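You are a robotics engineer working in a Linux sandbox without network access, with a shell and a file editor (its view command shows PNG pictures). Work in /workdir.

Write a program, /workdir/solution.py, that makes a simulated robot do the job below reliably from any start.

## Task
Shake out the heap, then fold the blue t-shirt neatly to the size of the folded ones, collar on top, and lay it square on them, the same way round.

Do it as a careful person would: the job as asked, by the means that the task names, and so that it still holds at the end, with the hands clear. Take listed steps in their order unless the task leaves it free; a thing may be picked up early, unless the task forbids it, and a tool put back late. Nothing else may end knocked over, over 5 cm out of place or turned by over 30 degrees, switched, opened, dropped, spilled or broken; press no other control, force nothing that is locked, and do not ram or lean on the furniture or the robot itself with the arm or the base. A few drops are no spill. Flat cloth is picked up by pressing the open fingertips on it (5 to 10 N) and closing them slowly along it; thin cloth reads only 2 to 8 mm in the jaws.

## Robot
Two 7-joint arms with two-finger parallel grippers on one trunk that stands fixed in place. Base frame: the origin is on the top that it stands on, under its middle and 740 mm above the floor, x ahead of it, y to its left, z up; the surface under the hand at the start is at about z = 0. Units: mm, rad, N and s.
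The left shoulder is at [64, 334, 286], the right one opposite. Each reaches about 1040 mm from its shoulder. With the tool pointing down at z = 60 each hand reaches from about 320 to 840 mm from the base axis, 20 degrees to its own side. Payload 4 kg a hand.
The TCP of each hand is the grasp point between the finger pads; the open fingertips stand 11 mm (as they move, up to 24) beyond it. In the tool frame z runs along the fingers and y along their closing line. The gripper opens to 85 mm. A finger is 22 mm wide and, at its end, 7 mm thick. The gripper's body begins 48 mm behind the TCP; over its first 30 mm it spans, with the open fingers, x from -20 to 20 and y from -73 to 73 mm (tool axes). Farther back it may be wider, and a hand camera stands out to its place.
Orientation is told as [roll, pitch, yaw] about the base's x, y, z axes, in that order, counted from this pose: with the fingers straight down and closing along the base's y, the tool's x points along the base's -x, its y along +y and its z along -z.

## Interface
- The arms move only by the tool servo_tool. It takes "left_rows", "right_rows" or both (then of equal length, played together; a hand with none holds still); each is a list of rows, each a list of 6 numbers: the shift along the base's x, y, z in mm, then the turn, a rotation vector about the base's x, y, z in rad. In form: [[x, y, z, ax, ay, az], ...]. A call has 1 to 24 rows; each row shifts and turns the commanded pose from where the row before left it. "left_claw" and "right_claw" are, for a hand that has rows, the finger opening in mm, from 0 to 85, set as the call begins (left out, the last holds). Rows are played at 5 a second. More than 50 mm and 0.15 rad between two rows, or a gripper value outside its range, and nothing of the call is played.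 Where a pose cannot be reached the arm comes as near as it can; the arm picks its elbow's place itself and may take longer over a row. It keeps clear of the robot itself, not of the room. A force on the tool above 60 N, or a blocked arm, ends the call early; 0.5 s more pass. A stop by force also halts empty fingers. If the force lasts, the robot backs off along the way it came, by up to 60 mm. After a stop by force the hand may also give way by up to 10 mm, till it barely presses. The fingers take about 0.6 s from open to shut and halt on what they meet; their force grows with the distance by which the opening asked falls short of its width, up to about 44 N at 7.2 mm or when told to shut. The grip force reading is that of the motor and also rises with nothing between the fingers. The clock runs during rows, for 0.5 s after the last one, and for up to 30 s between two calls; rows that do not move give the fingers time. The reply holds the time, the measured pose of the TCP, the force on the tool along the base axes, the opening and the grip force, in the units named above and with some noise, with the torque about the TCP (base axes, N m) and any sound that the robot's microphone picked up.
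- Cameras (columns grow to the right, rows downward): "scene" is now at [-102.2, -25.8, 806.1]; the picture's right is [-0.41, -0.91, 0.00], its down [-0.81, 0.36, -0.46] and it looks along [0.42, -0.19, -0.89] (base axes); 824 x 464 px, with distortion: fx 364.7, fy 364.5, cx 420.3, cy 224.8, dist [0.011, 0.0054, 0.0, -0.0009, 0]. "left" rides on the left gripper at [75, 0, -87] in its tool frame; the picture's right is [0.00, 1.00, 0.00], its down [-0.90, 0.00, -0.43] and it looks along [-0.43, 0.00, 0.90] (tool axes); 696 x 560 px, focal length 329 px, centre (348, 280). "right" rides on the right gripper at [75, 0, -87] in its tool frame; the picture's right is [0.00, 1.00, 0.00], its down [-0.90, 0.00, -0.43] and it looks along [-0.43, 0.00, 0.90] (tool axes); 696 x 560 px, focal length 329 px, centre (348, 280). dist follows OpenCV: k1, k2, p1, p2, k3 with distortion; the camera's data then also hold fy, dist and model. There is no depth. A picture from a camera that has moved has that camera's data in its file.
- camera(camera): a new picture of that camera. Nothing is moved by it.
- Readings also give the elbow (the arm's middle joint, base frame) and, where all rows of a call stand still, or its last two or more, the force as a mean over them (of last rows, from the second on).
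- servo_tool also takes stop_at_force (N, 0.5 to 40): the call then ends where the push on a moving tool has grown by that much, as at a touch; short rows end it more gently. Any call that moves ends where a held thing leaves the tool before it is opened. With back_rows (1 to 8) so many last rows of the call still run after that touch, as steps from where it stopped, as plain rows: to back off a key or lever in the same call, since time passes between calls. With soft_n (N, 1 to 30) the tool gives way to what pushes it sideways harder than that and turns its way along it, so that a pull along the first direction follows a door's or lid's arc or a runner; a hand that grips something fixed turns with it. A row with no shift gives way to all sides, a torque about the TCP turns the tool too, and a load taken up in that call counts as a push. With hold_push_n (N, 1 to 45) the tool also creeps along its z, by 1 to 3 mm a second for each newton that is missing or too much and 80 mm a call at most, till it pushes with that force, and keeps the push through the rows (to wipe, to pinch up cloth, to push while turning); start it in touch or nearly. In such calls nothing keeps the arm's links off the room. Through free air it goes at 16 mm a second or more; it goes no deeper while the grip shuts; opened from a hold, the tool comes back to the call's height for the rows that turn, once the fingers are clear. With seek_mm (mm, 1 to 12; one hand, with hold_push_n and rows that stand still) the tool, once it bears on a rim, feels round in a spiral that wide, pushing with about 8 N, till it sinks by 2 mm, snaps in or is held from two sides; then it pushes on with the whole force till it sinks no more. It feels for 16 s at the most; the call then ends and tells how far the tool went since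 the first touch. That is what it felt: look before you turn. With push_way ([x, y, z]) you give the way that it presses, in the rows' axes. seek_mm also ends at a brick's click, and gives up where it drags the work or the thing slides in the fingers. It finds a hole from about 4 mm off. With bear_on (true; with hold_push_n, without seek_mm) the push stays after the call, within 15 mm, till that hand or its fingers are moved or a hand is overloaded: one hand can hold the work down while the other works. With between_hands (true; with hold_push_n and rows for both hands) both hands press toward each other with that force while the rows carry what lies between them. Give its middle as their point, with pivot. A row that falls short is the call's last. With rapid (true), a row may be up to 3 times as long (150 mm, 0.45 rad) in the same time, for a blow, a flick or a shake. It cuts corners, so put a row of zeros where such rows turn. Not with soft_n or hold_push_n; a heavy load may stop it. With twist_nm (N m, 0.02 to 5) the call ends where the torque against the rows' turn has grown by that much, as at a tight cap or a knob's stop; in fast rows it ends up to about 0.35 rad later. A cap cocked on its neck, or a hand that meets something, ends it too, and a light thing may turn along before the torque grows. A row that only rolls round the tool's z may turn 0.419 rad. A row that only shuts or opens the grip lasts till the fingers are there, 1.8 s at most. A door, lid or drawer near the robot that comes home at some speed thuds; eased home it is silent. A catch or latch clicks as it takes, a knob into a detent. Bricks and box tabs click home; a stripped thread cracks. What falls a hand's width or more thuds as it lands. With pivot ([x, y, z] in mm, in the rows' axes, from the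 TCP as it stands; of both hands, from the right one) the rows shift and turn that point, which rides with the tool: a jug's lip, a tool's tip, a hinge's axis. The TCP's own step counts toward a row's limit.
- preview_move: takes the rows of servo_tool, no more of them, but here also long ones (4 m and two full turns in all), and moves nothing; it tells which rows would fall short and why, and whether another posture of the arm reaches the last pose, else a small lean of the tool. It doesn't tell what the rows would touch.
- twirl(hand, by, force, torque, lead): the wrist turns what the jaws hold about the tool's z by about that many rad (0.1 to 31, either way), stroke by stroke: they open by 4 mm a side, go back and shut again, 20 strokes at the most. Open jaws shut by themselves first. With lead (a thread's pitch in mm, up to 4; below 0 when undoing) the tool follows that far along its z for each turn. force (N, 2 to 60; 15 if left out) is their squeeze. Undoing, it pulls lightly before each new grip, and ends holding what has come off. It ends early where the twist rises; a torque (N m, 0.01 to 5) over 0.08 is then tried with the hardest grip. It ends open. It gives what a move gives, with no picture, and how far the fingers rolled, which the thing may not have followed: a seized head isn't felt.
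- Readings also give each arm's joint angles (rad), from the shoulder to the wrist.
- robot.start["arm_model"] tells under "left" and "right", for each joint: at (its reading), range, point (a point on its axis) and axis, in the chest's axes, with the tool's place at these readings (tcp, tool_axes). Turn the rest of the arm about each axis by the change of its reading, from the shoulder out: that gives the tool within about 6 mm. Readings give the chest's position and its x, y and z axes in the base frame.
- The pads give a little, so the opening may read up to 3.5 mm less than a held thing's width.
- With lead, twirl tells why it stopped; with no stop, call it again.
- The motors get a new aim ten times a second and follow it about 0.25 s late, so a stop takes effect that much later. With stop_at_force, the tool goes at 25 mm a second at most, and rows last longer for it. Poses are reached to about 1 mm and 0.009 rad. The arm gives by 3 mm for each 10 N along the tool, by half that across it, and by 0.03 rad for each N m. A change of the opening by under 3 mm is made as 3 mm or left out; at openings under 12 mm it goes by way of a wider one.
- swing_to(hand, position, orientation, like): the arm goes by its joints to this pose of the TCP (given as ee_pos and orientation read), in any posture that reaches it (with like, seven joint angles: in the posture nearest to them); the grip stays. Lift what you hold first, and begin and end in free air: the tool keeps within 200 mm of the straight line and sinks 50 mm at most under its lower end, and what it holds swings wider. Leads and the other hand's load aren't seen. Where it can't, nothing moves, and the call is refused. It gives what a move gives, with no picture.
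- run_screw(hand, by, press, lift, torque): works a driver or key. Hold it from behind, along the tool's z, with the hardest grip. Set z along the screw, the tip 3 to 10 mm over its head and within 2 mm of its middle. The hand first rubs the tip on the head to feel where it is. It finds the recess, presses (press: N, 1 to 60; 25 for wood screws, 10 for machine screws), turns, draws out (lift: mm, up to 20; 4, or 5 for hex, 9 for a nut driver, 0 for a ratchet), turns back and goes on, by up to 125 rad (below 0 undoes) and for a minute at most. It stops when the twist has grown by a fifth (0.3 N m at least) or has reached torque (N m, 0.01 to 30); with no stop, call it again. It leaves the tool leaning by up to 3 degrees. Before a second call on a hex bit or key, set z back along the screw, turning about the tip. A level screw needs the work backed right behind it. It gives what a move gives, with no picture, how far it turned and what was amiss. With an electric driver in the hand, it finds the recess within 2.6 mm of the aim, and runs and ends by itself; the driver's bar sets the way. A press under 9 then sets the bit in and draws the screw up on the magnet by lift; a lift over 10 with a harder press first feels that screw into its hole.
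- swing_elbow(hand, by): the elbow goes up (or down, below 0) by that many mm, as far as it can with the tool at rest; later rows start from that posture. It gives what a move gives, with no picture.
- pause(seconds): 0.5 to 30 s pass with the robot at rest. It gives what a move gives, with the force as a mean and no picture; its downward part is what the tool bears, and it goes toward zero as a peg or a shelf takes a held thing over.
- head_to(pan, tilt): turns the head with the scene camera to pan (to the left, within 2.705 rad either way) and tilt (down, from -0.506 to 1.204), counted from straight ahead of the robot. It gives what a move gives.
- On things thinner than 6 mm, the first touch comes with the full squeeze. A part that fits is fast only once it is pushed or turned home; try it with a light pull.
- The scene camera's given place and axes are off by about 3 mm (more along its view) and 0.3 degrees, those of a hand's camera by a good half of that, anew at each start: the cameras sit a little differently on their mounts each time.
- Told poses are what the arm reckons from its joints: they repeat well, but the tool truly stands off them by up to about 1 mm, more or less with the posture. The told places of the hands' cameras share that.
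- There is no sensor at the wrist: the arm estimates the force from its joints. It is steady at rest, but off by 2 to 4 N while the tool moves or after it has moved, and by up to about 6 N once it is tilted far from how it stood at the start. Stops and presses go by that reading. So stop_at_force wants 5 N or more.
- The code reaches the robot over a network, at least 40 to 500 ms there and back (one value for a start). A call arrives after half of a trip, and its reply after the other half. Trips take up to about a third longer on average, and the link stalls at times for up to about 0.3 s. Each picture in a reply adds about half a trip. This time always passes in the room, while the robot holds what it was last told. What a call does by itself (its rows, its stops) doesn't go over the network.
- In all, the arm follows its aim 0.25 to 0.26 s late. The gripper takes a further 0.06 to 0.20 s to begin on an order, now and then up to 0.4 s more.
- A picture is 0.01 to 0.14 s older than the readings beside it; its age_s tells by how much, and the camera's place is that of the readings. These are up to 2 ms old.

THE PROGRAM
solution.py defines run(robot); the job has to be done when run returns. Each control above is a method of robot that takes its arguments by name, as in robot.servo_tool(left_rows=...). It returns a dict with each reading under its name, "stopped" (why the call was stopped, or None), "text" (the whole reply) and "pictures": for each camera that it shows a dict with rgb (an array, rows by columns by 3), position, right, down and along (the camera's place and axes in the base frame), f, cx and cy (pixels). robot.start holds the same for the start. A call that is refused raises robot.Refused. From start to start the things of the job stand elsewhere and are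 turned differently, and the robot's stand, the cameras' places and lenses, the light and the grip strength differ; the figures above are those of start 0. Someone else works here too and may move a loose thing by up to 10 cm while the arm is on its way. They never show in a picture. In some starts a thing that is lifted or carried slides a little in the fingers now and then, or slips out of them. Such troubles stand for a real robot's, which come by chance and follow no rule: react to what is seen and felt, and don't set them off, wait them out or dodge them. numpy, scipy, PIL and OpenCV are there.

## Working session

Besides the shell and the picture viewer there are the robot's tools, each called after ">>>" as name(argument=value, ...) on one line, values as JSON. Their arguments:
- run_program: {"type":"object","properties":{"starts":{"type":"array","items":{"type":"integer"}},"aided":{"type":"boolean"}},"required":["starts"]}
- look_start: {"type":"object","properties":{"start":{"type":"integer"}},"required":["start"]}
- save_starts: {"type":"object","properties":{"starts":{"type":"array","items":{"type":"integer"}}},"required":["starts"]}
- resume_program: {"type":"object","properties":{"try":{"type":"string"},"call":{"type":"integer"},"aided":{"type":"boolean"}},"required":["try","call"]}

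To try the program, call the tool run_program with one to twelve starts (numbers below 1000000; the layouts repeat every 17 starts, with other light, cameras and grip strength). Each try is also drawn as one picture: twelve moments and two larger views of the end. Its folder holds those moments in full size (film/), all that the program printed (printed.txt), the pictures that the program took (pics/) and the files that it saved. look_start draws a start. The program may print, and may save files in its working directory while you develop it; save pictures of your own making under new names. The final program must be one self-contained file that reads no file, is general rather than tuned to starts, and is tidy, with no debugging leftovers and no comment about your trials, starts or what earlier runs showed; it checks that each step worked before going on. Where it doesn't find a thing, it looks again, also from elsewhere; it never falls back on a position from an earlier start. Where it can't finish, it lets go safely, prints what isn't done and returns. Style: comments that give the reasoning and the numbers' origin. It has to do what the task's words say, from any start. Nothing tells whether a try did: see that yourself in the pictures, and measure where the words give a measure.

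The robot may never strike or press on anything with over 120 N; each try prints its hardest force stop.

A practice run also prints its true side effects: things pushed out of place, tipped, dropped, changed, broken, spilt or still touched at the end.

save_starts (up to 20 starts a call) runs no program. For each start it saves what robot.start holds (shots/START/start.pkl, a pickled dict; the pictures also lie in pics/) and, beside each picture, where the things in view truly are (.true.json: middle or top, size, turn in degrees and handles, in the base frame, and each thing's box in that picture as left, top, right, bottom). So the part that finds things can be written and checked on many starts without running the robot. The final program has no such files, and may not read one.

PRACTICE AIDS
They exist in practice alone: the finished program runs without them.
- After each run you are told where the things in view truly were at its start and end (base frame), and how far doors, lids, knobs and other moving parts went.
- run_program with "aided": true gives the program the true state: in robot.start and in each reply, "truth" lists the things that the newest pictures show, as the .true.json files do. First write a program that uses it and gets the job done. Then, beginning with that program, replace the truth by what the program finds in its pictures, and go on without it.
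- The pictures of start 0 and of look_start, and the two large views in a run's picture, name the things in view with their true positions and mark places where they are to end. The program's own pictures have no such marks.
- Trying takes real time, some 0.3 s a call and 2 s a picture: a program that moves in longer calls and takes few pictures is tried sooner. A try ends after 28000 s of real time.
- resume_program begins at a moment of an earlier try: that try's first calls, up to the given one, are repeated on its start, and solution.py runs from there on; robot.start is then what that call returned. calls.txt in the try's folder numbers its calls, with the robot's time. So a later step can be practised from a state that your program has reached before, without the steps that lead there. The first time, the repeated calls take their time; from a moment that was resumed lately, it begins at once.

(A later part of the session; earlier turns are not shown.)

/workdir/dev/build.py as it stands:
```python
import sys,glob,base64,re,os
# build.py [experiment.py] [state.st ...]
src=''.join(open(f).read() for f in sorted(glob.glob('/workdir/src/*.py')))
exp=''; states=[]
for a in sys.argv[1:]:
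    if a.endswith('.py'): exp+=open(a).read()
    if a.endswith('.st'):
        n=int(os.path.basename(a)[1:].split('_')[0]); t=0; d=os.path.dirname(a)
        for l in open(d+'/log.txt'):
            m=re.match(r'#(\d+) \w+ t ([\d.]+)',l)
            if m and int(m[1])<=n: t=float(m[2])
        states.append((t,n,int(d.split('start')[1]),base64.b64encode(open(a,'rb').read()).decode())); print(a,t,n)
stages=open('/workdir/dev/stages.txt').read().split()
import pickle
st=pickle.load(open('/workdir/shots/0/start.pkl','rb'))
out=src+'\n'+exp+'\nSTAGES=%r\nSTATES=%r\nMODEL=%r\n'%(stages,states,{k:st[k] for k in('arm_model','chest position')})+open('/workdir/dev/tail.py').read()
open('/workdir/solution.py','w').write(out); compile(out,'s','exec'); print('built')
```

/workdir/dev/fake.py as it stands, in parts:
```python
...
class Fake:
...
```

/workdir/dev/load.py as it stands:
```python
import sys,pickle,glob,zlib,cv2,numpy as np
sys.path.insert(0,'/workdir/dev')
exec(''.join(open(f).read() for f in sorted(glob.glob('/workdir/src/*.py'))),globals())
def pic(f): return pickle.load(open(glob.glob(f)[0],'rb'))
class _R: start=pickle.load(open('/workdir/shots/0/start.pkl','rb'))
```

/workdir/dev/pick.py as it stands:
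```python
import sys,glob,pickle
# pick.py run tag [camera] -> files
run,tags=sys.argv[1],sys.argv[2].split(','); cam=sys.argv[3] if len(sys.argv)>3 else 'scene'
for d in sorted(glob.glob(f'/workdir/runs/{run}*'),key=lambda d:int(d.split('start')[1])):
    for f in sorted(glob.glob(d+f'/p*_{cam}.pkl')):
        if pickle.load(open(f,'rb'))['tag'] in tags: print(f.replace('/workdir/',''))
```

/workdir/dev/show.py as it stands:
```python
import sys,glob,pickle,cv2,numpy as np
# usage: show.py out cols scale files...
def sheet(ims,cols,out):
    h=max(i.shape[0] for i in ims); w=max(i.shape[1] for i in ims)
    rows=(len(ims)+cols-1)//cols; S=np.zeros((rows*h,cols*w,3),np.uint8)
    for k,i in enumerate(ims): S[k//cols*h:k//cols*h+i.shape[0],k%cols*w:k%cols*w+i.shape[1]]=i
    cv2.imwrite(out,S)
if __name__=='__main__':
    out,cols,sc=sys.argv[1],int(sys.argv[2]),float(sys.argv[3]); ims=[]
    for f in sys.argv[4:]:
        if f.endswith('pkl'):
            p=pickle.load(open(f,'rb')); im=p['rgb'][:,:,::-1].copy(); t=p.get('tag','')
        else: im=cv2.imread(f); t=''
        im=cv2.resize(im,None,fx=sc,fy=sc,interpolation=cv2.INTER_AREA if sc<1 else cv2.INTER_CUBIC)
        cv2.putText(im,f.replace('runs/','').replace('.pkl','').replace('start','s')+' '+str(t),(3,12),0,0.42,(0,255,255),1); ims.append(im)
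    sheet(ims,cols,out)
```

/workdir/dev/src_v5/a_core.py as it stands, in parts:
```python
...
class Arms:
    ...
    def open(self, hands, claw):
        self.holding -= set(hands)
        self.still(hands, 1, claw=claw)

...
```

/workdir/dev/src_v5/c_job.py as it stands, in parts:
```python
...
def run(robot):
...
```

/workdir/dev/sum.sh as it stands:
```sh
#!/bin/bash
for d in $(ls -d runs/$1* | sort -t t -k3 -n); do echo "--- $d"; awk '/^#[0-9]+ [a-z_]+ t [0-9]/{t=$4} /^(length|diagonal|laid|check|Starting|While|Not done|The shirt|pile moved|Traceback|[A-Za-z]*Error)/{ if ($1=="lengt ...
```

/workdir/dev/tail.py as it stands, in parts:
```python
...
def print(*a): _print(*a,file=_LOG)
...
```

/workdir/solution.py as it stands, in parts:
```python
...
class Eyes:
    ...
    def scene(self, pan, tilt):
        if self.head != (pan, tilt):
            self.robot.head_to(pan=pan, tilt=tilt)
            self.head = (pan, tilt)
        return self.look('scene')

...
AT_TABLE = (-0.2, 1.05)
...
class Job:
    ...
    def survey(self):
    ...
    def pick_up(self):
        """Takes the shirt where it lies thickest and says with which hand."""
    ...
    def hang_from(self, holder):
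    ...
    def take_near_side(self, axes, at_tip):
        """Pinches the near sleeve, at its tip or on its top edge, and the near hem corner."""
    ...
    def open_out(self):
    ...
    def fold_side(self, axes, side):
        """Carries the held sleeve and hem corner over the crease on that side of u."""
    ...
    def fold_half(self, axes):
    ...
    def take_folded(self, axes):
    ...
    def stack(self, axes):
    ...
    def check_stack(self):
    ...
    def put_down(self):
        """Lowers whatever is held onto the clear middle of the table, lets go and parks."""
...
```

```bash
cd /workdir; cat > dev/dry.py <<'E'
exec(open('dev/fake.py').read())
import sys
d=glob.glob('runs/'+(sys.argv[1] if len(sys.argv)>1 else '027_start40')+'*')[0]
files=[(f,pic(f)['tag'],f.split('_')[-1][:-4]) for f in sorted(glob.glob(d+'/p*.pkl'))]
r=Fake(int(d.split('start')[1])%17); r.verbose=len(sys.argv)>2; stage=['']; pos=[0]; lastpic={}
def wrap(name):
    f=getattr(Job,name)
    def g(self,*a,**k):
        stage.append(name)
        if r.verbose: print('==',name)
        try: return f(self,*a,**k)
        finally: stage.pop()
    setattr(Job,name,g)
for n in open('dev/stages.txt').read().split():
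    if hasattr(Job,n): wrap(n)
def cam(camera):
    key=(stage[-1],camera)
    nxt=[i for i in range(pos[0],len(files)) if files[i][1:]==key]
    if nxt and (nxt[0]==pos[0] or key not in lastpic or lastpic.get('last')!=key): pos[0]=nxt[0]+1; lastpic[key]=files[nxt[0]][0]
    lastpic['last']=key
    return {'pictures':{camera:pic(lastpic[key])}}
r.camera=cam
run(r); print(r.t)
E
python3 dev/dry.py 027_start40 2>&1 | cut -c1-200; python3 dev/dry.py 027_start44 v 2>&1 | awk '/== hold_side/{f=1} /== fold_half/{f=0} f' | cut -c1-200 | head -80
```

```text
table 554.0 -428.0 {'scene': array([-2.,  0.])} fill [(np.float64(0.91), array([326.5, 204.4]), array([231. , 259.8])), (np.float64(0.68), array([ 243.2, -224.8]), array([164. , 232.1]))]
pile [318.2 195.8] -16.26020812988284 213.36000061035156 241.9199676513672 34.0 0.9993526793032369 [ -9.7 154.8] 8708.0
tip [376.  34. 553.] 546.9572047379877 spread [36. 64.  9.] 304
tip [376.  34. 553.] 546.9572047379877 spread [36. 64.  9.] 303
length 294.7084148422657
tip [433. -98. 355.] 348.98534984843104 spread [28. 64. 12.] 241
tip [433. -98. 355.] 348.98534984843104 spread [28. 64. 12.] 240
length 492.70841484226565
diagonal 1.0783933 -1 [273.3 -59.6] 43.18919226596567 102916.0
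sag 0.0 355.0
sag 0.0 355.0 shaken
laid [418.6  70.4] -0.2 print 0.0 near/collar/sleeve [ 4.  5. 26.] grips [array([198.6,  99.8]), array([150.6, 455. ])]
near {'left': array([-167. ,  100.2]), 'right': array([-137.4,  463.3])}
sag 61.0 375.09454767680796
sag 62.0 397.09454767680796
sag 63.0 419.09454767680796 shaken
laid [357.5  42.9] -0.5 print 7168.0 near/collar/sleeve [ 5. 12. 34.] grips [array([260.1,  70.5]), array([214.9, 490.1])]
   r 12 [ 208. -424.   29.] fingers [  0.  54. -84.] q [-1.1  0.7 -0.   2.3 -0.4  0.6  3.1] sw -2 gap 266 LIMIT [7] e 0.00
   r 3 [ 208. -424.   29.] fingers [  0.  54. -84.] q [-1.1  0.7 -0.   2.3 -0.4  0.6  3.1] sw -2 gap 267 LIMIT [7] e 0.00
   r 3 [ 208. -424.   29.] fingers [  0.  54. -84.] q [-1.1  0.7 -0.   2.3 -0.4  0.6  3.1] sw -2 gap 267 LIMIT [7] e 0.00
near {'left': array([-179.7,   98.5]), 'right': array([-144.8,  455.6])}
sag 3.0 369.07139526429967
sag 3.0 369.07139526429967 shaken
laid [396.6  53.9] -2.1 print 0.0 near/collar/sleeve [ 3.  4. 18.] grips [array([223.3,  75.6]), array([188. , 446.3])]
laid [430.1  52.6] -0.1 print 0.0 near/collar/sleeve [2. 4. 0.] grips [array([220.5,  74.1]), array([185.6, 444.8])]
near {'left': array([-245. ,  144.8]), 'right': array([-151. ,  464.1])}
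outline v 3.0 489.0 
   near [-106. -108. -110. -112. -114. -116. -114. -114. -114. -110. -108. -106. -104. -104. -100.  -96.  -92.  -90.  -88.  -86.  -84.  -80.  -76.] 
   far  [106. 102. 102. 102. 102. 102. 100.  98.  98.  98. 100. 100.  98.  96.  98. 100.  98.  94.  96.  96.  94.  94.  92.]
corners {'left': array([-68.2, 459.6]), 'right': array([ 71.9, 464.4])}
outline v -10.0 219.0 
   near [ -92.  -95. -100. -100. -105. -108. -109. -109. -112. -115.] 
   far  [ 98. 101. 102. 102. 101. 100. 100.  97.  96.  98.]
pile [318.6 196. ] -15.94539642333987 213.06277465820312 242.06236267089844 34.0 0.9988460563151768 [-10.3 154.4] 8812.0
corners {'left': array([-83.8, 203. ]), 'right': array([ 68.7, 204.2])}
check over [ 2.4 13.7 -4.5  9.5] print off [-5.2 -3.9] 7372.0
The shirt lies folded on the pile.
224.0
== hold_side
   l 15 [400.  35. 567.] fingers [  0. -64. -77.] q [-0.4  0.2 -0.9  1.1 -0.4  1.6  1. ] sw 16 gap 120 
   r 15 [ 394. -349.  519.] fingers [ 23.  58. -78.] q [-0.4  0.   0.2  1.4 -0.7  1.9  2. ] sw 1 gap 120 
sag 0.0 355.0
   l 8 [400.  35. 567.] fingers [  0. -64. -77.] q [-0.4  0.2 -0.9  1.1 -0.4  1.6  1. ] sw 17 gap 377 
   r 8 [ 394. -349.  519.] fingers [ 23.  58. -78.] q [-0.4  0.   0.2  1.4 -0.7  1.9  2. ] sw 1 gap 377 
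sag 0.0 355.0 shaken
== lay_side
   l 24 [526.  28.  97.] fingers [ 12. -32. -94.] q [-2.1 -0.9 -2.1  1.7 -1.3  1.1  2.1] sw -44 gap 284 LIMIT [6] e 0.00
   r 24 [ 488. -342.   86.] fingers [  9.  31. -95.] q [-0.2  0.6  0.1  1.9 -0.6  0.7  2.3] sw 1 gap 284 
   l 2 [584.  26.  39.] fingers [ 16. -27. -95.] q [-2.2 -1.1 -2.2  1.5 -1.3  1.   2.1] sw -47 gap 274 
   r 2 [ 535. -341.   39.] fingers [ 15.  27. -95.] q [-0.2  0.7  0.   1.9 -0.6  0.5  2.4] sw 0 gap 274 
laid [367.1  90.8] 4.4 print 9668.0 near/collar/sleeve [3. 4. 0.] grips [array([214.9,  87.5]), array([138.8, 437.7])]
== turn_over
   l 5 [451.  26.  78.] fingers [ 16. -27. -95.] q [-1.9 -0.8 -2.1  1.9 -1.3  0.9  2.2] sw -42 gap 270 
   r 5 [ 451. -341.   78.] fingers [ 15.  27. -95.] q [-0.3  0.5  0.   2.1 -0.7  0.5  2.5] sw -1 gap 270 
   l 1 [451.  26.  78.] fingers [ 16. -27. -95.] q [-1.9 -0.8 -2.1  1.9 -1.3  0.9  2.2] sw -42 gap 270 
   r 1 [ 451. -341.   78.] fingers [ 15.  27. -95.] q [-0.3  0.5  0.   2.1 -0.7  0.5  2.5] sw -1 gap 270 
   l 4 [451.  26. 208.] fingers [ 16. -27. -95.] q [-1.8 -0.7 -1.9  1.8 -1.   1.1  1.9] sw -42 gap 270 
   r 4 [ 451. -341.  208.] fingers [ 15.  27. -95.] q [-0.2  0.3  0.1  2.  -0.4  0.9  2.2] sw 2 gap 270 
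== take_near_side
   l 11 [175. -18.  29.] fingers [  2. -21. -98.] q [-1.3 -0.9 -2.1  2.3 -1.5  0.8  1.8] sw -42 gap 273 
   r 11 [ 254. -378.   29.] fingers [ -4.  54. -84.] q [-0.8  0.7 -0.   2.4 -0.6  0.6  3.1] sw -2 gap 273 LIMIT [7] e 0.00
   l 3 [175. -18.  29.] fingers [  2. -21. -98.] q [-1.3 -0.9 -2.1  2.3 -1.5  0.8  1.8] sw -42 gap 284 
   r 3 [ 254. -378.   29.] fingers [ -4.  54. -84.] q [-0.8  0.7 -0.   2.4 -0.6  0.6  3.1] sw -2 gap 284 LIMIT [7] e 0.00
   l 3 [175. -18.  29.] fingers [  2. -21. -98.] q [-1.3 -0.9 -2.1  2.3 -1.5  0.8  1.8] sw -42 gap 284 
   r 3 [ 254. -378.   29.] fingers [ -4.  54. -84.] q [-0.8  0.7 -0.   2.4 -0.6  0.6  3.1] sw -2 gap 284 LIMIT [7] e 0.00
near {'left': array([-199.9,   99.2]), 'right': array([-149. ,  446.1])}
== hold_side
   l 14 [400.  39. 567.] fingers [  0. -64. -77.] q [-2.1 -0.3 -1.9  1.1 -1.   1.9  1.4] sw -31 gap 296 
   r 14 [ 394. -349.  519.] fingers [ 23.  58. -78.] q [-0.6  0.   0.1  1.3 -0.7  1.9  2. ] sw 0 gap 296 
sag 2.0 358.8861946190464
   l 8 [400.  39. 567.] fingers [  0. -64. -77.] q [-2.1 -0.3 -1.8  1.1 -1.1  1.9  1.4] sw -31 gap 381 
   r 8 [ 394. -349.  519.] fingers [ 23.  58. -78.] q [-0.6  0.   0.1  1.3 -0.7  1.9  2. ] sw 0 gap 381 
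sag 2.0 358.8861946190464 shaken
== lay_side
   l 24 [526.  28.  97.] fingers [ 12. -32. -94.] q [-2.2 -0.9 -2.2  1.7 -1.2  1.1  2.1] sw -41 gap 288 
   r 24 [ 488. -346.   86.] fingers [  9.  31. -95.] q [-0.3  0.6 -0.1  1.9 -0.5  0.7  2.2] sw -3 gap 288 
   l 2 [584.  26.  39.] fingers [ 16. -27. -95.] q [-2.2 -1.  -2.2  1.5 -1.3  1.   2.1] sw -45 gap 278 
   r 2 [ 535. -345.   39.] fingers [ 15.  27. -95.] q [-0.3  0.7 -0.1  1.9 -0.5  0.5  2.3] sw -4 gap 278 
laid [410.9  94.5] -6.8 print 0.0 near/collar/sleeve [ 7. 15.  0.] grips [array([184.7,  52.9]), array([178.5, 415.1])]
== pull_straight
   l 2 [594.  48.  39.] fingers [ 16. -27. -95.] q [-2.3 -1.  -2.2  1.5 -1.3  1.   2.1] sw -45 gap 277 
   r 2 [ 586. -327.   39.] fingers [ 15.  27. -95.] q [-0.2  0.8 -0.   1.7 -0.5  0.6  2.2] sw -2 gap 277 
laid [417.1  99.6] -0.8 print 0.0 near/collar/sleeve [ 4. 13.  0.] grips [array([181.5,  55.5]), array([178. , 417.8])]
== turn_over
   l 5 [451.  48.  78.] fingers [ 16. -27. -95.] q [-2.  -0.8 -2.1  2.  -1.3  0.9  2.2] sw -39 gap 277 
   r 5 [ 451. -327.   78.] fingers [ 15.  27. -95.] q [-0.3  0.5 -0.1  2.1 -0.6  0.5  2.3] sw -4 gap 277 
   l 1 [451.  48.  78.] fingers [ 16. -27. -95.] q [-2.  -0.8 -2.1  2.  -1.3  0.9  2.2] sw -39 gap 277 
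   r 1 [ 451. -327.   78.] fingers [ 15.  27. -95.] q [-0.3  0.5 -0.1  2.1 -0.6  0.5  2.3] sw -4 gap 277 
   l 4 [451.  48. 208.] fingers [ 16. -27. -95.] q [-1.9 -0.6 -1.9  1.8 -1.   1.1  1.9] sw -38 gap 277 
   r 4 [ 451. -327.  208.] fingers [ 15.  27. -95.] q [-0.2  0.3 -0.   2.  -0.4  0.9  2.1] sw -1 gap 277 
== take_near_side
   l 11 [199.   9.  29.] fingers [ -0. -21. -98.] q [-1.5 -0.8 -2.2  2.3 -1.5  0.8  2. ] sw -36 gap 283 
   r 11 [ 260. -373.   29.] fingers [  1.  59. -81.] q [-0.9  0.8 -0.1  2.3 -0.7  0.6  3.1] sw -3 gap 283 LIMIT [7] e 0.00
   l 3 [199.   9.  29.] fingers [ -0. -21. -98.] q [-1.5 -0.8 -2.2  2.3 -1.5  0.8  2. ] sw -36 gap 317 
   r 3 [ 260. -373.   29.] fingers [  1.  59. -81.] q [-0.9  0.8 -0.1  2.3 -0.7  0.6  3.1] sw -3 gap 317 LIMIT [7] e 0.00
   l 3 [199.   9.  29.] fingers [ -0. -21. -98.] q [-1.5 -0.8 -2.2  2.3 -1.5  0.8  2. ] sw -36 gap 317 
   r 3 [ 260. -373.   29.] fingers [  1.  59. -81.] q [-0.9  0.8 -0.1  2.3 -0.7  0.6  3.1] sw -3 gap 317 LIMIT [7] e 0.00
near {'left': array([-216.8,   98.7]), 'right': array([-150.1,  461.1])}
== hold_side
   l 14 [400.  55. 567.] fingers [  0. -64. -77.] q [-2.1 -0.3 -1.9  1.1 -1.   1.9  1.4] sw -28 gap 325 
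   r 14 [ 394. -349.  519.] fingers [ 23.  58. -78.] q [-0.6  0.   0.   1.3 -0.7  1.9  2. ] sw 0 gap 325 
sag 2.0 374.4252747801965
   l 8 [400.  55. 567.] fingers [  0. -64. -77.] q [-2.1 -0.3 -1.9  1.1 -1.   1.9  1.4] sw -29 gap 396 
   r 8 [ 394. -349.  519.] fingers [ 23.  58. -78.] q [-0.6  0.   0.   1.3 -0.7  1.9  2. ] sw 0 gap 396 
sag 2.0 374.4252747801965 shaken
== lay_side
   l 24 [496.  28. 126.] fingers [ 10. -34. -93.] q [-2.1 -0.8 -2.2  1.8 -1.2  1.1  2.1] sw -38 gap 309 
   r 24 [ 464. -362.  110.] fingers [  6.  33. -94.] q [-0.4  0.5 -0.1  1.9 -0.4  0.8  2.2] sw -3 gap 309 
   l 3 [584.  26.  39.] fingers [ 16. -27. -95.] q [-2.3 -1.  -2.2  1.5 -1.3  1.   2.1] sw -43 gap 294 
   r 3 [ 535. -361.   39.] fingers [ 15.  27. -95.] q [-0.3  0.7 -0.1  1.9 -0.5  0.5  2.3] sw -4 gap 294 
laid [410.9  94.5] -6.8 print 0.0 near/collar/sleeve [ 7. 15.  0.] grips [array([184.7,  52.9]), array([180.4, 430.5])]
== pull_straight
   l 2 [594.  48.  39.] fingers [ 16. -27. -95.] q [-2.3 -1.  -2.2  1.5 -1.3  1.   2.1] sw -43 gap 292 
   r 2 [ 588. -342.   39.] fingers [ 15.  27. -95.] q [-0.2  0.8 -0.   1.7 -0.5  0.6  2.2] sw -3 gap 292 
laid [417.1  99.6] -0.8 print 0.0 near/collar/sleeve [ 4. 13.  0.] grips [array([181.5,  55.6]), array([180.1, 433.2])]
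== fold_side
   l 12 [393.  51.  37.] fingers [  0. -27. -96.] q [-2.1 -0.8 -2.2  2.  -1.3  0.9  2.2] sw -36 gap 293 
   r 12 [ 361. -339.   37.] fingers [  0.  27. -96.] q [-0.4  0.6 -0.1  2.3 -0.5  0.4  2.4] sw -4 gap 293 
```

```bash
cd /workdir; cp -r src dev/src_v6; cat > dev/x7.py <<'E'
def experiment(job):
    job.survey()
    for _ in range(2):
        stacked=False
        try:
            axes = job.open_out()
            job.fold_side(axes, 1)
            job.take_near_side(axes, True)
            job.fold_side(axes, -1)
            axes = job.fold_half(axes)
            job.take_folded(axes)
            job.stack(axes); stacked=True
            job.eyes.scene(0.45,1.1)
            job.check_stack()
            print('The shirt lies folded on the pile.')
        except (Trouble, job.robot.Refused) as trouble:
            print(f'Starting again: {trouble}.')
            job.put_down()
        if stacked or job.arms.last['time_s']>200: break
    if stacked and job.arms.last['time_s']<345:
        h=job.pick_up(); job.hang_from(h); job.eyes.scene(*AT_TABLE)
E
python3 dev/build.py dev/x7.py; python3 -c "import ast;ast.parse(open('solution.py').read())"
```

```text
built
```

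>>> run_program(starts=[46,47,48,49,50,51,53,54,55,58,59,61], aided=true)

```text
start 46: the program ran to its end; ended at 393 s after 182 calls; force stops 0; side effects: none; picture: runs/028_start46/film.png
truly, at the start (base frame, mm): blue t-shirt middle [257.0, -215.0, 36.0], its own corners (two of the hem, then the upper outer ends) [[262.0, -288.0, 1.0], [232.0, -242.0, 2.0], [247.0, -114.0, 1.0], [326.0, -259.0, 5.0]], the middle of its top edge [265.0, -181.0, 52.0], 17% lying open; white bead middle [245.0, -540.0, 23.0], turned 90.0 degrees; red bead middle [245.0, -600.0, 23.0], turned 90.0 degrees; lure parts board middle [150.0, -570.0, 14.0], turned 90.0 degrees; lure propeller middle [120.0, -570.0, 26.0], turned 90.0 degrees; striped lure body middle [57.0, -540.0, 36.0], turned 90.0 degrees
truly, at the end (base frame, mm): blue t-shirt middle [348.0, 241.0, 56.0], its own corners (two of the hem, then the upper outer ends) [[238.0, 202.0, 43.0], [273.0, 279.0, 44.0], [309.0, 291.0, 71.0], [264.0, 265.0, 52.0]], the middle of its top edge [222.0, 231.0, 34.0], 27% lying open; folded blue t-shirt middle [350.0, 243.0, 31.0], turned 93.0 degrees; folded blue t-shirt middle [340.0, 237.0, 10.0], turned 90.0 degrees; white bead middle [245.0, -540.0, 23.0], turned 90.0 degrees; red bead middle [245.0, -600.0, 23.0], turned 90.0 degrees; lure propeller middle [183.0, -570.0, 26.0], turned 90.0 degrees
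calls 182 t 393.0 real 3237

start 47: the program ran to its end; ended at 350 s after 168 calls; force stops 0; side effects: none; picture: runs/028_start47/film.png
truly, at the start (base frame, mm): blue t-shirt middle [234.0, -218.0, 36.0], its own corners (two of the hem, then the upper outer ends) [[312.0, -222.0, 2.0], [232.0, -244.0, 5.0], [232.0, -120.0, 1.0], [295.0, -290.0, 2.0]], the middle of its top edge [148.0, -165.0, 5.0], 17% lying open
truly, at the end (base frame, mm): blue t-shirt middle [377.0, 289.0, 57.0], its own corners (two of the hem, then the upper outer ends) [[269.0, 254.0, 44.0], [286.0, 364.0, 52.0], [336.0, 292.0, 60.0], [324.0, 209.0, 71.0]], the middle of its top edge [263.0, 305.0, 41.0], 25% lying open; folded blue t-shirt middle [384.0, 293.0, 31.0], turned 91.0 degrees; folded blue t-shirt middle [375.0, 289.0, 10.0], turned 88.0 degrees; white bead middle [245.0, -540.0, 23.0], turned 90.0 degrees; red bead middle [245.0, -600.0, 23.0], turned 90.0 degrees; lure propeller middle [183.0, -570.0, 26.0], turned 90.0 degrees
calls 168 t 350.3 real 2878

start 48: the program ran to its end; ended at 350 s after 170 calls; force stops 0; side effects: none; picture: runs/028_start48/film.png
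truly, at the start (base frame, mm): blue t-shirt middle [231.0, -206.0, 36.0], its own corners (two of the hem, then the upper outer ends) [[226.0, -132.0, 1.0], [256.0, -178.0, 2.0], [241.0, -306.0, 1.0], [162.0, -161.0, 5.0]], the middle of its top edge [223.0, -239.0, 52.0], 17% lying open; white bead middle [245.0, -540.0, 23.0], turned 90.0 degrees; red bead middle [245.0, -600.0, 23.0], turned 90.0 degrees; lure parts board middle [150.0, -570.0, 14.0], turned 90.0 degrees; striped lure body middle [57.0, -540.0, 36.0], turned 90.0 degrees
truly, at the end (base frame, mm): blue t-shirt middle [363.0, -124.0, 31.0], its own corners (two of the hem, then the upper outer ends) [[306.0, -255.0, 32.0], [377.0, -310.0, 3.0], [375.0, -14.0, 1.0], [342.0, -34.0, 72.0]], the middle of its top edge [295.0, -46.0, 28.0], 21% lying open; folded blue t-shirt middle [333.0, 269.0, 31.0], turned 88.0 degrees; folded blue t-shirt middle [324.0, 268.0, 10.0], turned 86.0 degrees; white bead middle [245.0, -540.0, 23.0], turned 90.0 degrees; red bead middle [245.0, -600.0, 23.0], turned 90.0 degrees; lure propeller middle [183.0, -570.0, 26.0], turned 90.0 degrees
calls 170 t 350.3 real 3010

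start 49: the program ran to its end; ended at 283 s after 150 calls; force stops 0; side effects: none; picture: runs/028_start49/film.png
truly, at the start (base frame, mm): blue t-shirt middle [257.0, -214.0, 36.0], its own corners (two of the hem, then the upper outer ends) [[262.0, -288.0, 1.0], [232.0, -242.0, 2.0], [247.0, -114.0, 1.0], [326.0, -259.0, 5.0]], the middle of its top edge [265.0, -181.0, 52.0], 17% lying open; red bead middle [245.0, -600.0, 23.0], turned 90.0 degrees; white bead middle [245.0, -540.0, 23.0], turned 90.0 degrees; lure parts board middle [150.0, -570.0, 14.0], turned 90.0 degrees; striped lure body middle [57.0, -540.0, 36.0], turned 90.0 degrees
truly, at the end (base frame, mm): blue t-shirt middle [356.0, -149.0, 21.0], its own corners (two of the hem, then the upper outer ends) [[299.0, -288.0, 2.0], [429.0, -83.0, 2.0], [385.0, -6.0, 1.0], [267.0, -254.0, 1.0]], the middle of its top edge [265.0, -148.0, 2.0], 30% lying open; folded blue t-shirt middle [320.0, 281.0, 31.0], turned 73.0 degrees; folded blue t-shirt middle [310.0, 281.0, 10.0], turned 71.0 degrees; white bead middle [245.0, -540.0, 23.0], turned 90.0 degrees; red bead middle [245.0, -600.0, 23.0], turned 90.0 degrees; lure propeller middle [183.0, -570.0, 26.0], turned 90.0 degrees
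calls 150 t 283.2 real 2517

start 50: the program ran to its end; ended at 356 s after 179 calls; force stops 0; side effects: none; picture: runs/028_start50/film.png
truly, at the start (base frame, mm): blue t-shirt middle [234.0, -218.0, 36.0], its own corners (two of the hem, then the upper outer ends) [[312.0, -222.0, 2.0], [232.0, -244.0, 5.0], [232.0, -120.0, 1.0], [295.0, -290.0, 2.0]], the middle of its top edge [148.0, -165.0, 5.0], 17% lying open; red bead middle [245.0, -600.0, 23.0], turned 90.0 degrees; white bead middle [245.0, -540.0, 23.0], turned 90.0 degrees; lure parts board middle [150.0, -570.0, 14.0], turned 90.0 degrees; folded blue t-shirt middle [329.0, 203.0, 31.0], turned 81.0 degrees; folded blue t-shirt middle [319.0, 208.0, 10.0], turned 79.0 degrees; striped lure body middle [57.0, -540.0, 36.0], turned 90.0 degrees; wire stop middle [57.0, -600.0, 23.0], turned 90.0 degrees
truly, at the end (base frame, mm): blue t-shirt middle [357.0, -114.0, 27.0], its own corners (two of the hem, then the upper outer ends) [[380.0, -191.0, 48.0], [397.0, -287.0, 2.0], [422.0, -41.0, 19.0], [297.0, -78.0, 20.0]], the middle of its top edge [320.0, -29.0, 40.0], 27% lying open; folded blue t-shirt middle [329.0, 203.0, 31.0], turned 81.0 degrees; folded blue t-shirt middle [319.0, 208.0, 10.0], turned 79.0 degrees; white bead middle [245.0, -540.0, 23.0], turned 90.0 degrees; red bead middle [245.0, -600.0, 23.0], turned 90.0 degrees; lure propeller middle [183.0, -570.0, 26.0], turned 90.0 degrees
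calls 179 t 355.4 real 3106

start 51: the program ran to its end; ended at 236 s after 134 calls; force stops 0; side effects: shop tee on the floor; picture: runs/028_start51/film.png
truly, at the start (base frame, mm): blue t-shirt middle [231.0, -206.0, 36.0], its own corners (two of the hem, then the upper outer ends) [[226.0, -132.0, 1.0], [256.0, -178.0, 2.0], [241.0, -306.0, 1.0], [162.0, -161.0, 5.0]], the middle of its top edge [223.0, -239.0, 52.0], 17% lying open; red bead middle [245.0, -600.0, 23.0], turned 90.0 degrees; white bead middle [245.0, -540.0, 23.0], turned 90.0 degrees; lure parts board middle [150.0, -570.0, 14.0], turned 90.0 degrees
truly, at the end (base frame, mm): blue t-shirt middle [587.0, -97.0, -724.0], its own corners (two of the hem, then the upper outer ends) [[571.0, -346.0, -736.0], [499.0, -213.0, -738.0], [618.0, 95.0, -732.0], [724.0, -171.0, -738.0]], the middle of its top edge [624.0, 41.0, -718.0], 38% lying open; folded blue t-shirt middle [379.0, 307.0, 31.0], turned 100.0 degrees; folded blue t-shirt middle [368.0, 295.0, 10.0], turned 98.0 degrees; white bead middle [245.0, -540.0, 23.0], turned 90.0 degrees; red bead middle [245.0, -600.0, 23.0], turned 90.0 degrees; lure propeller middle [183.0, -570.0, 26.0], turned 90.0 degrees
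calls 134 t 235.8 real 1829

start 53: the program ran to its end; ended at 310 s after 142 calls; force stops 0; side effects: shop tee is still touched; picture: runs/028_start53/film.png
truly, at the start (base frame, mm): blue t-shirt middle [231.0, -206.0, 36.0], its own corners (two of the hem, then the upper outer ends) [[226.0, -132.0, 1.0], [256.0, -178.0, 2.0], [241.0, -306.0, 1.0], [162.0, -161.0, 5.0]], the middle of its top edge [223.0, -239.0, 52.0], 17% lying open; lure parts board middle [150.0, -570.0, 14.0], turned 90.0 degrees; lure propeller middle [120.0, -570.0, 26.0], turned 90.0 degrees; striped lure body middle [57.0, -540.0, 36.0], turned 90.0 degrees
truly, at the end (base frame, mm): blue t-shirt middle [405.0, -50.0, 661.0], its own corners (two of the hem, then the upper outer ends) [[359.0, -101.0, 464.0], [502.0, -84.0, 504.0], [385.0, -8.0, 643.0], [361.0, -101.0, 575.0]], the middle of its top edge [330.0, -1.0, 698.0], 13% lying open
calls 142 t 309.5 real 2410

start 54: the program ran to its end; ended at 337 s after 185 calls; force stops 0; side effects: shop tee is still touched; picture: runs/028_start54/film.png
truly, at the start (base frame, mm): blue t-shirt middle [184.0, -169.0, 36.0], its own corners (two of the hem, then the upper outer ends) [[262.0, -172.0, 2.0], [182.0, -194.0, 5.0], [182.0, -70.0, 1.0], [245.0, -240.0, 2.0]], the middle of its top edge [98.0, -115.0, 5.0], 17% lying open; red bead middle [195.0, -550.0, 23.0], turned 90.0 degrees; white bead middle [195.0, -490.0, 23.0], turned 90.0 degrees; lure parts board middle [100.0, -520.0, 14.0], turned 90.0 degrees
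truly, at the end (base frame, mm): blue t-shirt middle [379.0, -61.0, 656.0], its own corners (two of the hem, then the upper outer ends) [[410.0, -166.0, 487.0], [441.0, -32.0, 481.0], [349.0, -46.0, 613.0], [294.0, -103.0, 615.0]], the middle of its top edge [327.0, -16.0, 686.0], 13% lying open
calls 185 t 337.3 real 2913

start 55: the program ran to its end; ended at 219 s after 112 calls; force stops 1, the hardest at 60 N; side effects: none; picture: runs/028_start55/film.png
truly, at the start (base frame, mm): blue t-shirt middle [231.0, -206.0, 36.0], its own corners (two of the hem, then the upper outer ends) [[226.0, -132.0, 1.0], [256.0, -178.0, 2.0], [241.0, -306.0, 1.0], [162.0, -161.0, 5.0]], the middle of its top edge [223.0, -239.0, 52.0], 17% lying open; white bead middle [245.0, -540.0, 23.0], turned 90.0 degrees; lure parts board middle [150.0, -570.0, 14.0], turned 90.0 degrees; striped lure body middle [57.0, -540.0, 36.0], turned 90.0 degrees
truly, at the end (base frame, mm): blue t-shirt middle [414.0, -161.0, 10.0], its own corners (two of the hem, then the upper outer ends) [[390.0, -403.0, 6.0], [446.0, -389.0, 17.0], [416.0, -71.0, 24.0], [390.0, -3.0, 5.0]], the middle of its top edge [414.0, 54.0, 2.0], 44% lying open; folded blue t-shirt middle [329.0, 254.0, 31.0], turned 85.0 degrees; folded blue t-shirt middle [320.0, 255.0, 10.0], turned 83.0 degrees; white bead middle [245.0, -540.0, 23.0], turned 90.0 degrees; red bead middle [245.0, -600.0, 23.0], turned 90.0 degrees; lure propeller middle [183.0, -570.0, 26.0], turned 90.0 degrees
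calls 112 t 218.9 real 1693

start 58: the program ran to its end; ended at 335 s after 161 calls; force stops 0; side effects: shop tee is still touched; picture: runs/028_start58/film.png
truly, at the start (base frame, mm): blue t-shirt middle [234.0, -219.0, 36.0], its own corners (two of the hem, then the upper outer ends) [[312.0, -222.0, 2.0], [232.0, -244.0, 5.0], [232.0, -120.0, 1.0], [295.0, -290.0, 2.0]], the middle of its top edge [148.0, -165.0, 5.0], 17% lying open; lure parts board middle [150.0, -570.0, 14.0], turned 90.0 degrees; lure propeller middle [120.0, -570.0, 26.0], turned 90.0 degrees; striped lure body middle [57.0, -540.0, 36.0], turned 90.0 degrees
truly, at the end (base frame, mm): blue t-shirt middle [399.0, -37.0, 654.0], its own corners (two of the hem, then the upper outer ends) [[401.0, -116.0, 466.0], [484.0, -28.0, 494.0], [414.0, 6.0, 619.0], [332.0, -90.0, 575.0]], the middle of its top edge [364.0, 40.0, 674.0], 13% lying open
calls 161 t 334.6 real 2612

start 59: the program ran to its end; ended at 328 s after 157 calls; force stops 0; side effects: shop tee is still touched; picture: runs/028_start59/film.png
truly, at the start (base frame, mm): blue t-shirt middle [234.0, -218.0, 36.0], its own corners (two of the hem, then the upper outer ends) [[312.0, -222.0, 2.0], [232.0, -244.0, 5.0], [232.0, -120.0, 1.0], [295.0, -290.0, 2.0]], the middle of its top edge [148.0, -165.0, 5.0], 17% lying open; white bead middle [245.0, -540.0, 23.0], turned 90.0 degrees; red bead middle [245.0, -600.0, 23.0], turned 90.0 degrees; lure propeller middle [183.0, -570.0, 26.0], turned 90.0 degrees; lure parts board middle [150.0, -570.0, 14.0], turned 90.0 degrees; striped lure body middle [57.0, -540.0, 36.0], turned 90.0 degrees; wire stop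 middle [57.0, -600.0, 23.0], turned 90.0 degrees
truly, at the end (base frame, mm): blue t-shirt middle [398.0, -50.0, 661.0], its own corners (two of the hem, then the upper outer ends) [[452.0, -129.0, 492.0], [490.0, -78.0, 491.0], [330.0, -21.0, 618.0], [382.0, -66.0, 618.0]], the middle of its top edge [362.0, -95.0, 686.0], 14% lying open
calls 157 t 327.4 real 2620

start 61: the program ran to its end; ended at 345 s after 178 calls; force stops 0; side effects: none; picture: runs/028_start61/film.png
truly, at the start (base frame, mm): blue t-shirt middle [181.0, -156.0, 36.0], its own corners (two of the hem, then the upper outer ends) [[176.0, -82.0, 1.0], [206.0, -128.0, 2.0], [191.0, -256.0, 1.0], [112.0, -111.0, 5.0]], the middle of its top edge [173.0, -189.0, 52.0], 17% lying open
truly, at the end (base frame, mm): blue t-shirt middle [308.0, -137.0, 34.0], its own corners (two of the hem, then the upper outer ends) [[313.0, -328.0, 13.0], [304.0, -289.0, 24.0], [262.0, -88.0, 53.0], [293.0, -84.0, 1.0]], the middle of its top edge [263.0, -35.0, 2.0], 21% lying open; folded blue t-shirt middle [333.0, 239.0, 31.0], turned 94.0 degrees; folded blue t-shirt middle [322.0, 232.0, 10.0], turned 91.0 degrees; white bead middle [195.0, -490.0, 23.0], turned 90.0 degrees; red bead middle [195.0, -550.0, 23.0], turned 90.0 degrees
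calls 178 t 345.0 real 2932
```

```bash
cd /workdir; sed -i 's/(length|diagonal|laid/(length|sag|diagonal|laid/; s/if (\$1=="length") printf "L%d ",\$2;/if ($1=="length") printf "L%d ",$2; else if ($1=="sag") printf "s%d@%d ",$2,$3;/' dev/sum.sh; dev/sum.sh 028
```

```text
--- runs/028_start46
L351 L441 [98.2] diagonal 1 1 [ 400.3 -349.6] 151 70176.0
L504 L483 [194.5] diagonal 1 -1 [269. -8.5] 39 107880.0
s6@355 s6@355 [223.0] laid [393.5 59.5] 10.7 print 9024.0 [ 1. 10. 2.] grips [([202. , 106.4]), ([ 88.9, 447. ])]
s26@363 s18@374 s16@383 [265.4] laid [393.4 54.9] 4.3 print 0.0 [ 3. 7. 30.] grips [([212.7, 77.6]), ([135.8, 456.8])]
[267.0] laid [422.6 53. ] 1.2 print 0.0 [ 3. 5. 27.] grips [([216.4, 79.9]), ([134.1, 458.2])]
[389.9] check over [12.1 -6.3 14. 0.5] print off [ -5.5 -22.9] 8136.0
[393.0] The shirt lies folded on the pile.
--- runs/028_start47
L294 L504 [102.5] diagonal 0 -1 [268.7 -48.4] 47 106052.0
s0@355 s0@355 [129.8] laid [451.4 94.4] -1.3 print 0.0 [ 5. 10. 0.] grips [([164.8, 94.1]), ([124.1, 449.1])]
s16@366 s8@373 s3@380 [162.4] laid [443.1 80.2] -4.7 print 9052.0 [ 2. 16. 21.] grips [([177.5, 69.7]), ([160.5, 452.5])]
s0@370 s0@370 [203.8] laid [467.9 80.3] -3.2 print 0.0 [ 5. 7. 60.] grips [([149.7, 74.4]), ([120.9, 447.6])]
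s0@370 s0@370 [226.9] laid [459.4 80.7] -0.9 print 0.0 [ 3. 7. 21.] grips [([155.9, 81.9]), ([113. , 452.1])]
[229.1] laid [500.2 82.1] -2.5 print 0.0 [ 4. 10. 6.] grips [([147.7, 76.7]), ([116.2, 448.2])]
[343.1] check over [-8. 12. 6. 0.] print off [-19.6 -50.2] 4652.0
[345.2] Starting again: the shirt does not lie square on the pile.
--- runs/028_start48
L273 L480 [107.3] diagonal 1 -1 [267.5 -16.4] 50 107128.0
s0@355 s0@355 [135.1] laid [424.7 77.5] 2.3 print 9200.0 [2. 5. 0.] grips [([183.7, 90.7]), ([122. , 442.1])]
s14@372 s10@380 s5@386 [172.8] laid [442.4 55. ] -4.2 print 0.0 [ 6. 17. 0.] grips [([174.1, 47.9]), ([154.2, 437. ])]
[174.4] laid [456.1 62.5] -1.4 print 0.0 [ 5. 18. 0.] grips [([173.3, 51.8]), ([150.9, 441.4])]
s6@375 s6@375 [208.9] laid [454.3 79.6] -5.2 print 8052.0 [4. 8. 0.] grips [([164.8, 71.2]), ([150.1, 447.6])]
s9@384 s6@390 s8@390 [246.0] laid [517.1 58.8] -15.7 print 0.0 [ 9. 11. 0.] grips [([109.1, 35.4]), ([167.4, 425.7])]
[248.1] laid [679.5 68.7] -16.3 print 0.0 [14. 36. 0.] grips [([35.3, 36. ]), ([126.9, 417.4])]
s18@372 s12@381 s7@388 [283.1] laid [513.9 75.4] -11.5 print 7024.0 [ 5. 11. 41.] grips [([113.4, 59.4]), ([141.1, 449. ])]
s4@378 s6@378 [319.3] laid [544.1 68.1] -18.3 print 0.0 [ 6. 16. 13.] grips [([88. , 47.3]), ([159.8, 422.7])]
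[322.2] laid [726.2 152.4] -1.3 print 0.0 [20. 99. 81.] grips [([ 8.2, 132.4]), ([-12.1, 506.8])]
s5@378 s5@378 [331.8] Starting again: the shirt would not lie flat.
--- runs/028_start49
L351 L501 [92.0] diagonal 1 1 [ 403.1 -366. ] 149 67840.0
L522 L456 [161.9] Starting again: the cloth left the right hand.
[165.3] While putting the shirt down: the left hand fell short of [ 354. -150. 140.].
L288 L483 [248.2] diagonal 2 1 [ 326.2 -361.1] 139 105716.0
[266.0] Starting again: the shirt would not lie flat.
--- runs/028_start50
L309 L474 [91.8] diagonal 1 -1 [343.2 -48.2] 43 78276.0
[109.6] Starting again: a move was stopped: stopped in row 16 (left hand): the held thing left the tool; the commanded pose is now the measured one.
[110.5] While putting the shirt down: the cloth left the left hand.
L240 L480 [196.1] diagonal 1 -1 [296. -52.6] 46 89256.0
s0@355 s0@355 [223.9] laid [455.2 89.3] -1.9 print 0.0 [ 4. 18. 0.] grips [([165.9, 110.2]), ([128.4, 465.4])]
s0@375 s0@375 [258.1] laid [526.1 40.4] -16.1 print 7720.0 [17. 16. 6.] grips [([105.6, 39.4]), ([163.3, 411.7])]
s30@371 s10@384 s0@390 [306.7] laid [532.7 54.6] -12.1 print 0.0 [ 3. 9. 51.] grips [([98. , 61.1]), ([133.1, 453.4])]
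s7@390 s7@390 [329.0] laid [551.8 56.9] -13.7 print 0.0 [25. 17. 0.] grips [([81.4, 65.2]), ([127.5, 455.8])]
s9@390 s1@397 s1@397 [339.7] Starting again: the shirt would not lie flat.
--- runs/028_start51
L270 L486 [98.1] diagonal 1 -1 [250.5 -0.4] 52 113980.0
s0@355 s0@355 [123.6] laid [416.9 77.4] 5.2 print 9208.0 [2. 6. 0.] grips [([189.5, 100.9]), ([108.6, 449.2])]
s15@378 s9@386 s7@393 [156.9] laid [454.9 60.7] -5.0 print 0.0 [ 8. 16. 0.] grips [([165.3, 51.3]), ([150.7, 447. ])]
[157.9] laid [480.7 71.1] -2.4 print 0.0 [ 6. 14. 0.] grips [([162.8, 55.3]), ([142.4, 451.9])]
s33@372 s14@386 s4@393 [188.7] laid [488.1 76.8] -11.7 print 6004.0 [ 7. 12. 0.] grips [([140.1, 54.6]), ([169.8, 449.8])]
s21@381 s8@390 s3@396 [219.1] laid [546.6 59. ] -19.6 print 0.0 [ 7. 12. 15.] grips [([84.9, 37.3]), ([171.3, 427.5])]
[220.7] laid [778.2 96.8] -12.2 print 0.0 [ 7. 99. 0.] grips [([-28.8, 82.9]), ([ 37.7, 465.6])]
[227.5] Starting again: the shirt is not seen.
--- runs/028_start53
L249 L483 [99.9] diagonal 1 -1 [267.3 -12.2] 42 115332.0
s0@355 s0@355 [129.2] laid [411.5 82.8] 4.3 print 9452.0 [7. 3. 0.] grips [([191.8, 101.3]), ([115.8, 452.6])]
s15@384 s11@392 s8@399 [163.9] laid [409.9 67. ] -1.9 print 0.0 [3. 7. 1.] grips [([201. , 64.3]), ([166.8, 465.8])]
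[165.7] laid [422.3 68.2] -0.1 print 0.0 [3. 7. 0.] grips [([198.2, 64.3]), ([165.5, 466. ])]
[286.4] check over [10.7 7.4 6.7 2.9] print off [-21.5 -33.4] 4500.0
[288.6] The shirt lies folded on the pile.
--- runs/028_start54
L261 L468 [86.9] diagonal 1 -1 [340.5 83.3] 40 61000.0
L507 L456 [155.1] diagonal 0 -1 [289.1 37.4] 42 80320.0
s0@355 s0@355 [180.1] laid [376.9 111.5] 10.3 print 9400.0 [ 3. 10. 0.] grips [([195. , 106.6]), ([ 83.7, 447.7])]
s16@371 s13@379 s11@386 [213.5] laid [390.1 98.3] 0.5 print 0.0 [ 2. 11. 0.] grips [([197. , 58.4]), ([145. , 445.5])]
[214.5] laid [390.1 98.2] 0.6 print 0.0 [ 2. 10. 0.] grips [([200.4, 59.7]), ([144.7, 446.6])]
[312.9] check over [14. -0. 14. 10.] print off [ 2.6 -21.8] 8204.0
[319.1] The shirt lies folded on the pile.
--- runs/028_start55
L270 L483 [95.8] diagonal 0 -1 [263.1 -18.7] 44 116412.0
s0@355 s0@355 [123.8] laid [408.6 69.9] 6.7 print 9656.0 [2. 3. 0.] grips [([193.1, 98.5]), ([105.1, 444.4])]
s13@378 s8@385 s6@392 [160.1] laid [415.3 66.6] 0.7 print 0.0 [2. 7. 5.] grips [([197.1, 73.9]), ([142.5, 465.2])]
[161.3] laid [422.9 66.4] -0.1 print 0.0 [3. 6. 3.] grips [([196.7, 73.4]), ([141.9, 464.6])]
[208.0] Starting again: a move was stopped: stopped in row 19 (left hand): the force on the tool passed its limit at 60 N (the readings are from after the stop); the comm
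--- runs/028_start58
L306 L483 [97.6] diagonal 0 -1 [336.5 25.7] 37 86356.0
s0@355 s0@355 [128.8] laid [439.1 88.3] 6.3 print 0.0 [4. 8. 0.] grips [([165.6, 111.1]), ([ 79.7, 457.1])]
s14@374 s12@381 s10@388 [164.7] laid [412. 58.8] 1.7 print 9512.0 [ 2. 11. 3.] grips [([203.7, 68.4]), ([142.3, 453.8])]
s13@374 s5@381 s5@381 [200.0] laid [449.6 78.4] -1.9 print 0.0 [2. 4. 0.] grips [([170.7, 76.1]), ([134.5, 457.9])]
[201.2] laid [470.9 82.9] -1.6 print 0.0 [2. 5. 0.] grips [([167.2, 76.8]), ([129.8, 457.8])]
[313.4] check over [4.3 9.1 3.1 2.9] print off [ -7.9 -23.3] 8448.0
[315.7] The shirt lies folded on the pile.
--- runs/028_start59
L309 L492 [98.5] diagonal 1 -1 [332.3 5.9] 41 87628.0
s0@355 s0@355 [125.6] laid [385.7 128.9] 19.8 print 0.0 [ 3. 71. 18.] grips [([172.2, 202.4]), ([ 6.5, 519.8])]
s12@373 s3@380 s12@380 [161.3] laid [403.7 66.8] 4.5 print 8968.0 [1. 4. 8.] grips [([206.2, 85.6]), ([128.5, 462.6])]
s7@376 s7@376 [196.1] laid [418.8 82.2] 2.1 print 0.0 [1. 5. 0.] grips [([193.4, 92.1]), ([131.2, 467.8])]
[198.2] laid [435.8 80.6] 0.7 print 0.0 [1. 5. 0.] grips [([191.2, 92.5]), ([131.7, 467.2])]
[308.9] check over [-6.7 0.6 -3.3 7.5] print off [ -0.6 -12.3] 8104.0
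[311.3] The shirt lies folded on the pile.
--- runs/028_start61
L438 L468 [95.0] diagonal 1 1 [ 303.9 -344.1] 140 85444.0
L507 L492 [185.4] diagonal 2 -1 [235.9 18.5] 54 90268.0
L513 L471 [260.3] diagonal 1 -1 [297.9 0.8] 40 76476.0
s0@355 s0@355 [290.0] laid [398. 94.] 5.0 print 0.0 [6. 6. 0.] grips [([182.1, 99.3]), ([101.8, 448.1])]
s0@363 s0@363 [322.0] laid [397.7 88.5] -0.0 print 8916.0 [6. 6. 4.] grips [([191.1, 76.7]), ([141.4, 439.6])]
s0@363 s0@363 [329.8] Starting again: the shirt would not lie flat.
```

```bash
cd /workdir; BOX=50,700,-480,200 Z=2 GAIN=1.5 python3 dev/top.py /tmp/a.png 5 1.8 $(python3 dev/pick.py 028_start51 lay_side,take_near_side | head -7) $(python3 dev/pick.py 028_start48 lay_side,take_near_side | head -8) $(python3 dev/pick.py 028_start50 lay_side,take_near_side | head -5); grep -h ^near runs/028_start{51,48,50}/log.txt
```

```text
near {'left': array([-225.2,  100.7]), 'right': array([-149.4,  467.6])}
near {'left': array([-227.9,  100.2]), 'right': array([-150.2,  460.7])}
near {'left': array([-185.7,  100.9]), 'right': array([-152.5,  469.9])}
near {'left': array([-214.8,  101.6]), 'right': array([-149.6,  462.4])}
near {'left': array([-204.1,  100.1]), 'right': array([-145.8,  463.2])}
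near {'left': array([-198.8,  102. ]), 'right': array([-148.3,  474.3])}
near {'left': array([-225. ,   99.8]), 'right': array([-144.8,  460.6])}
near {'left': array([-169.6,   98.4]), 'right': array([-160.2,  465.3])}
near {'left': array([-182.2,  100.3]), 'right': array([-142.2,  463.4])}
near {'left': array([-175.4,   99.3]), 'right': array([-143.6,  459. ])}
```

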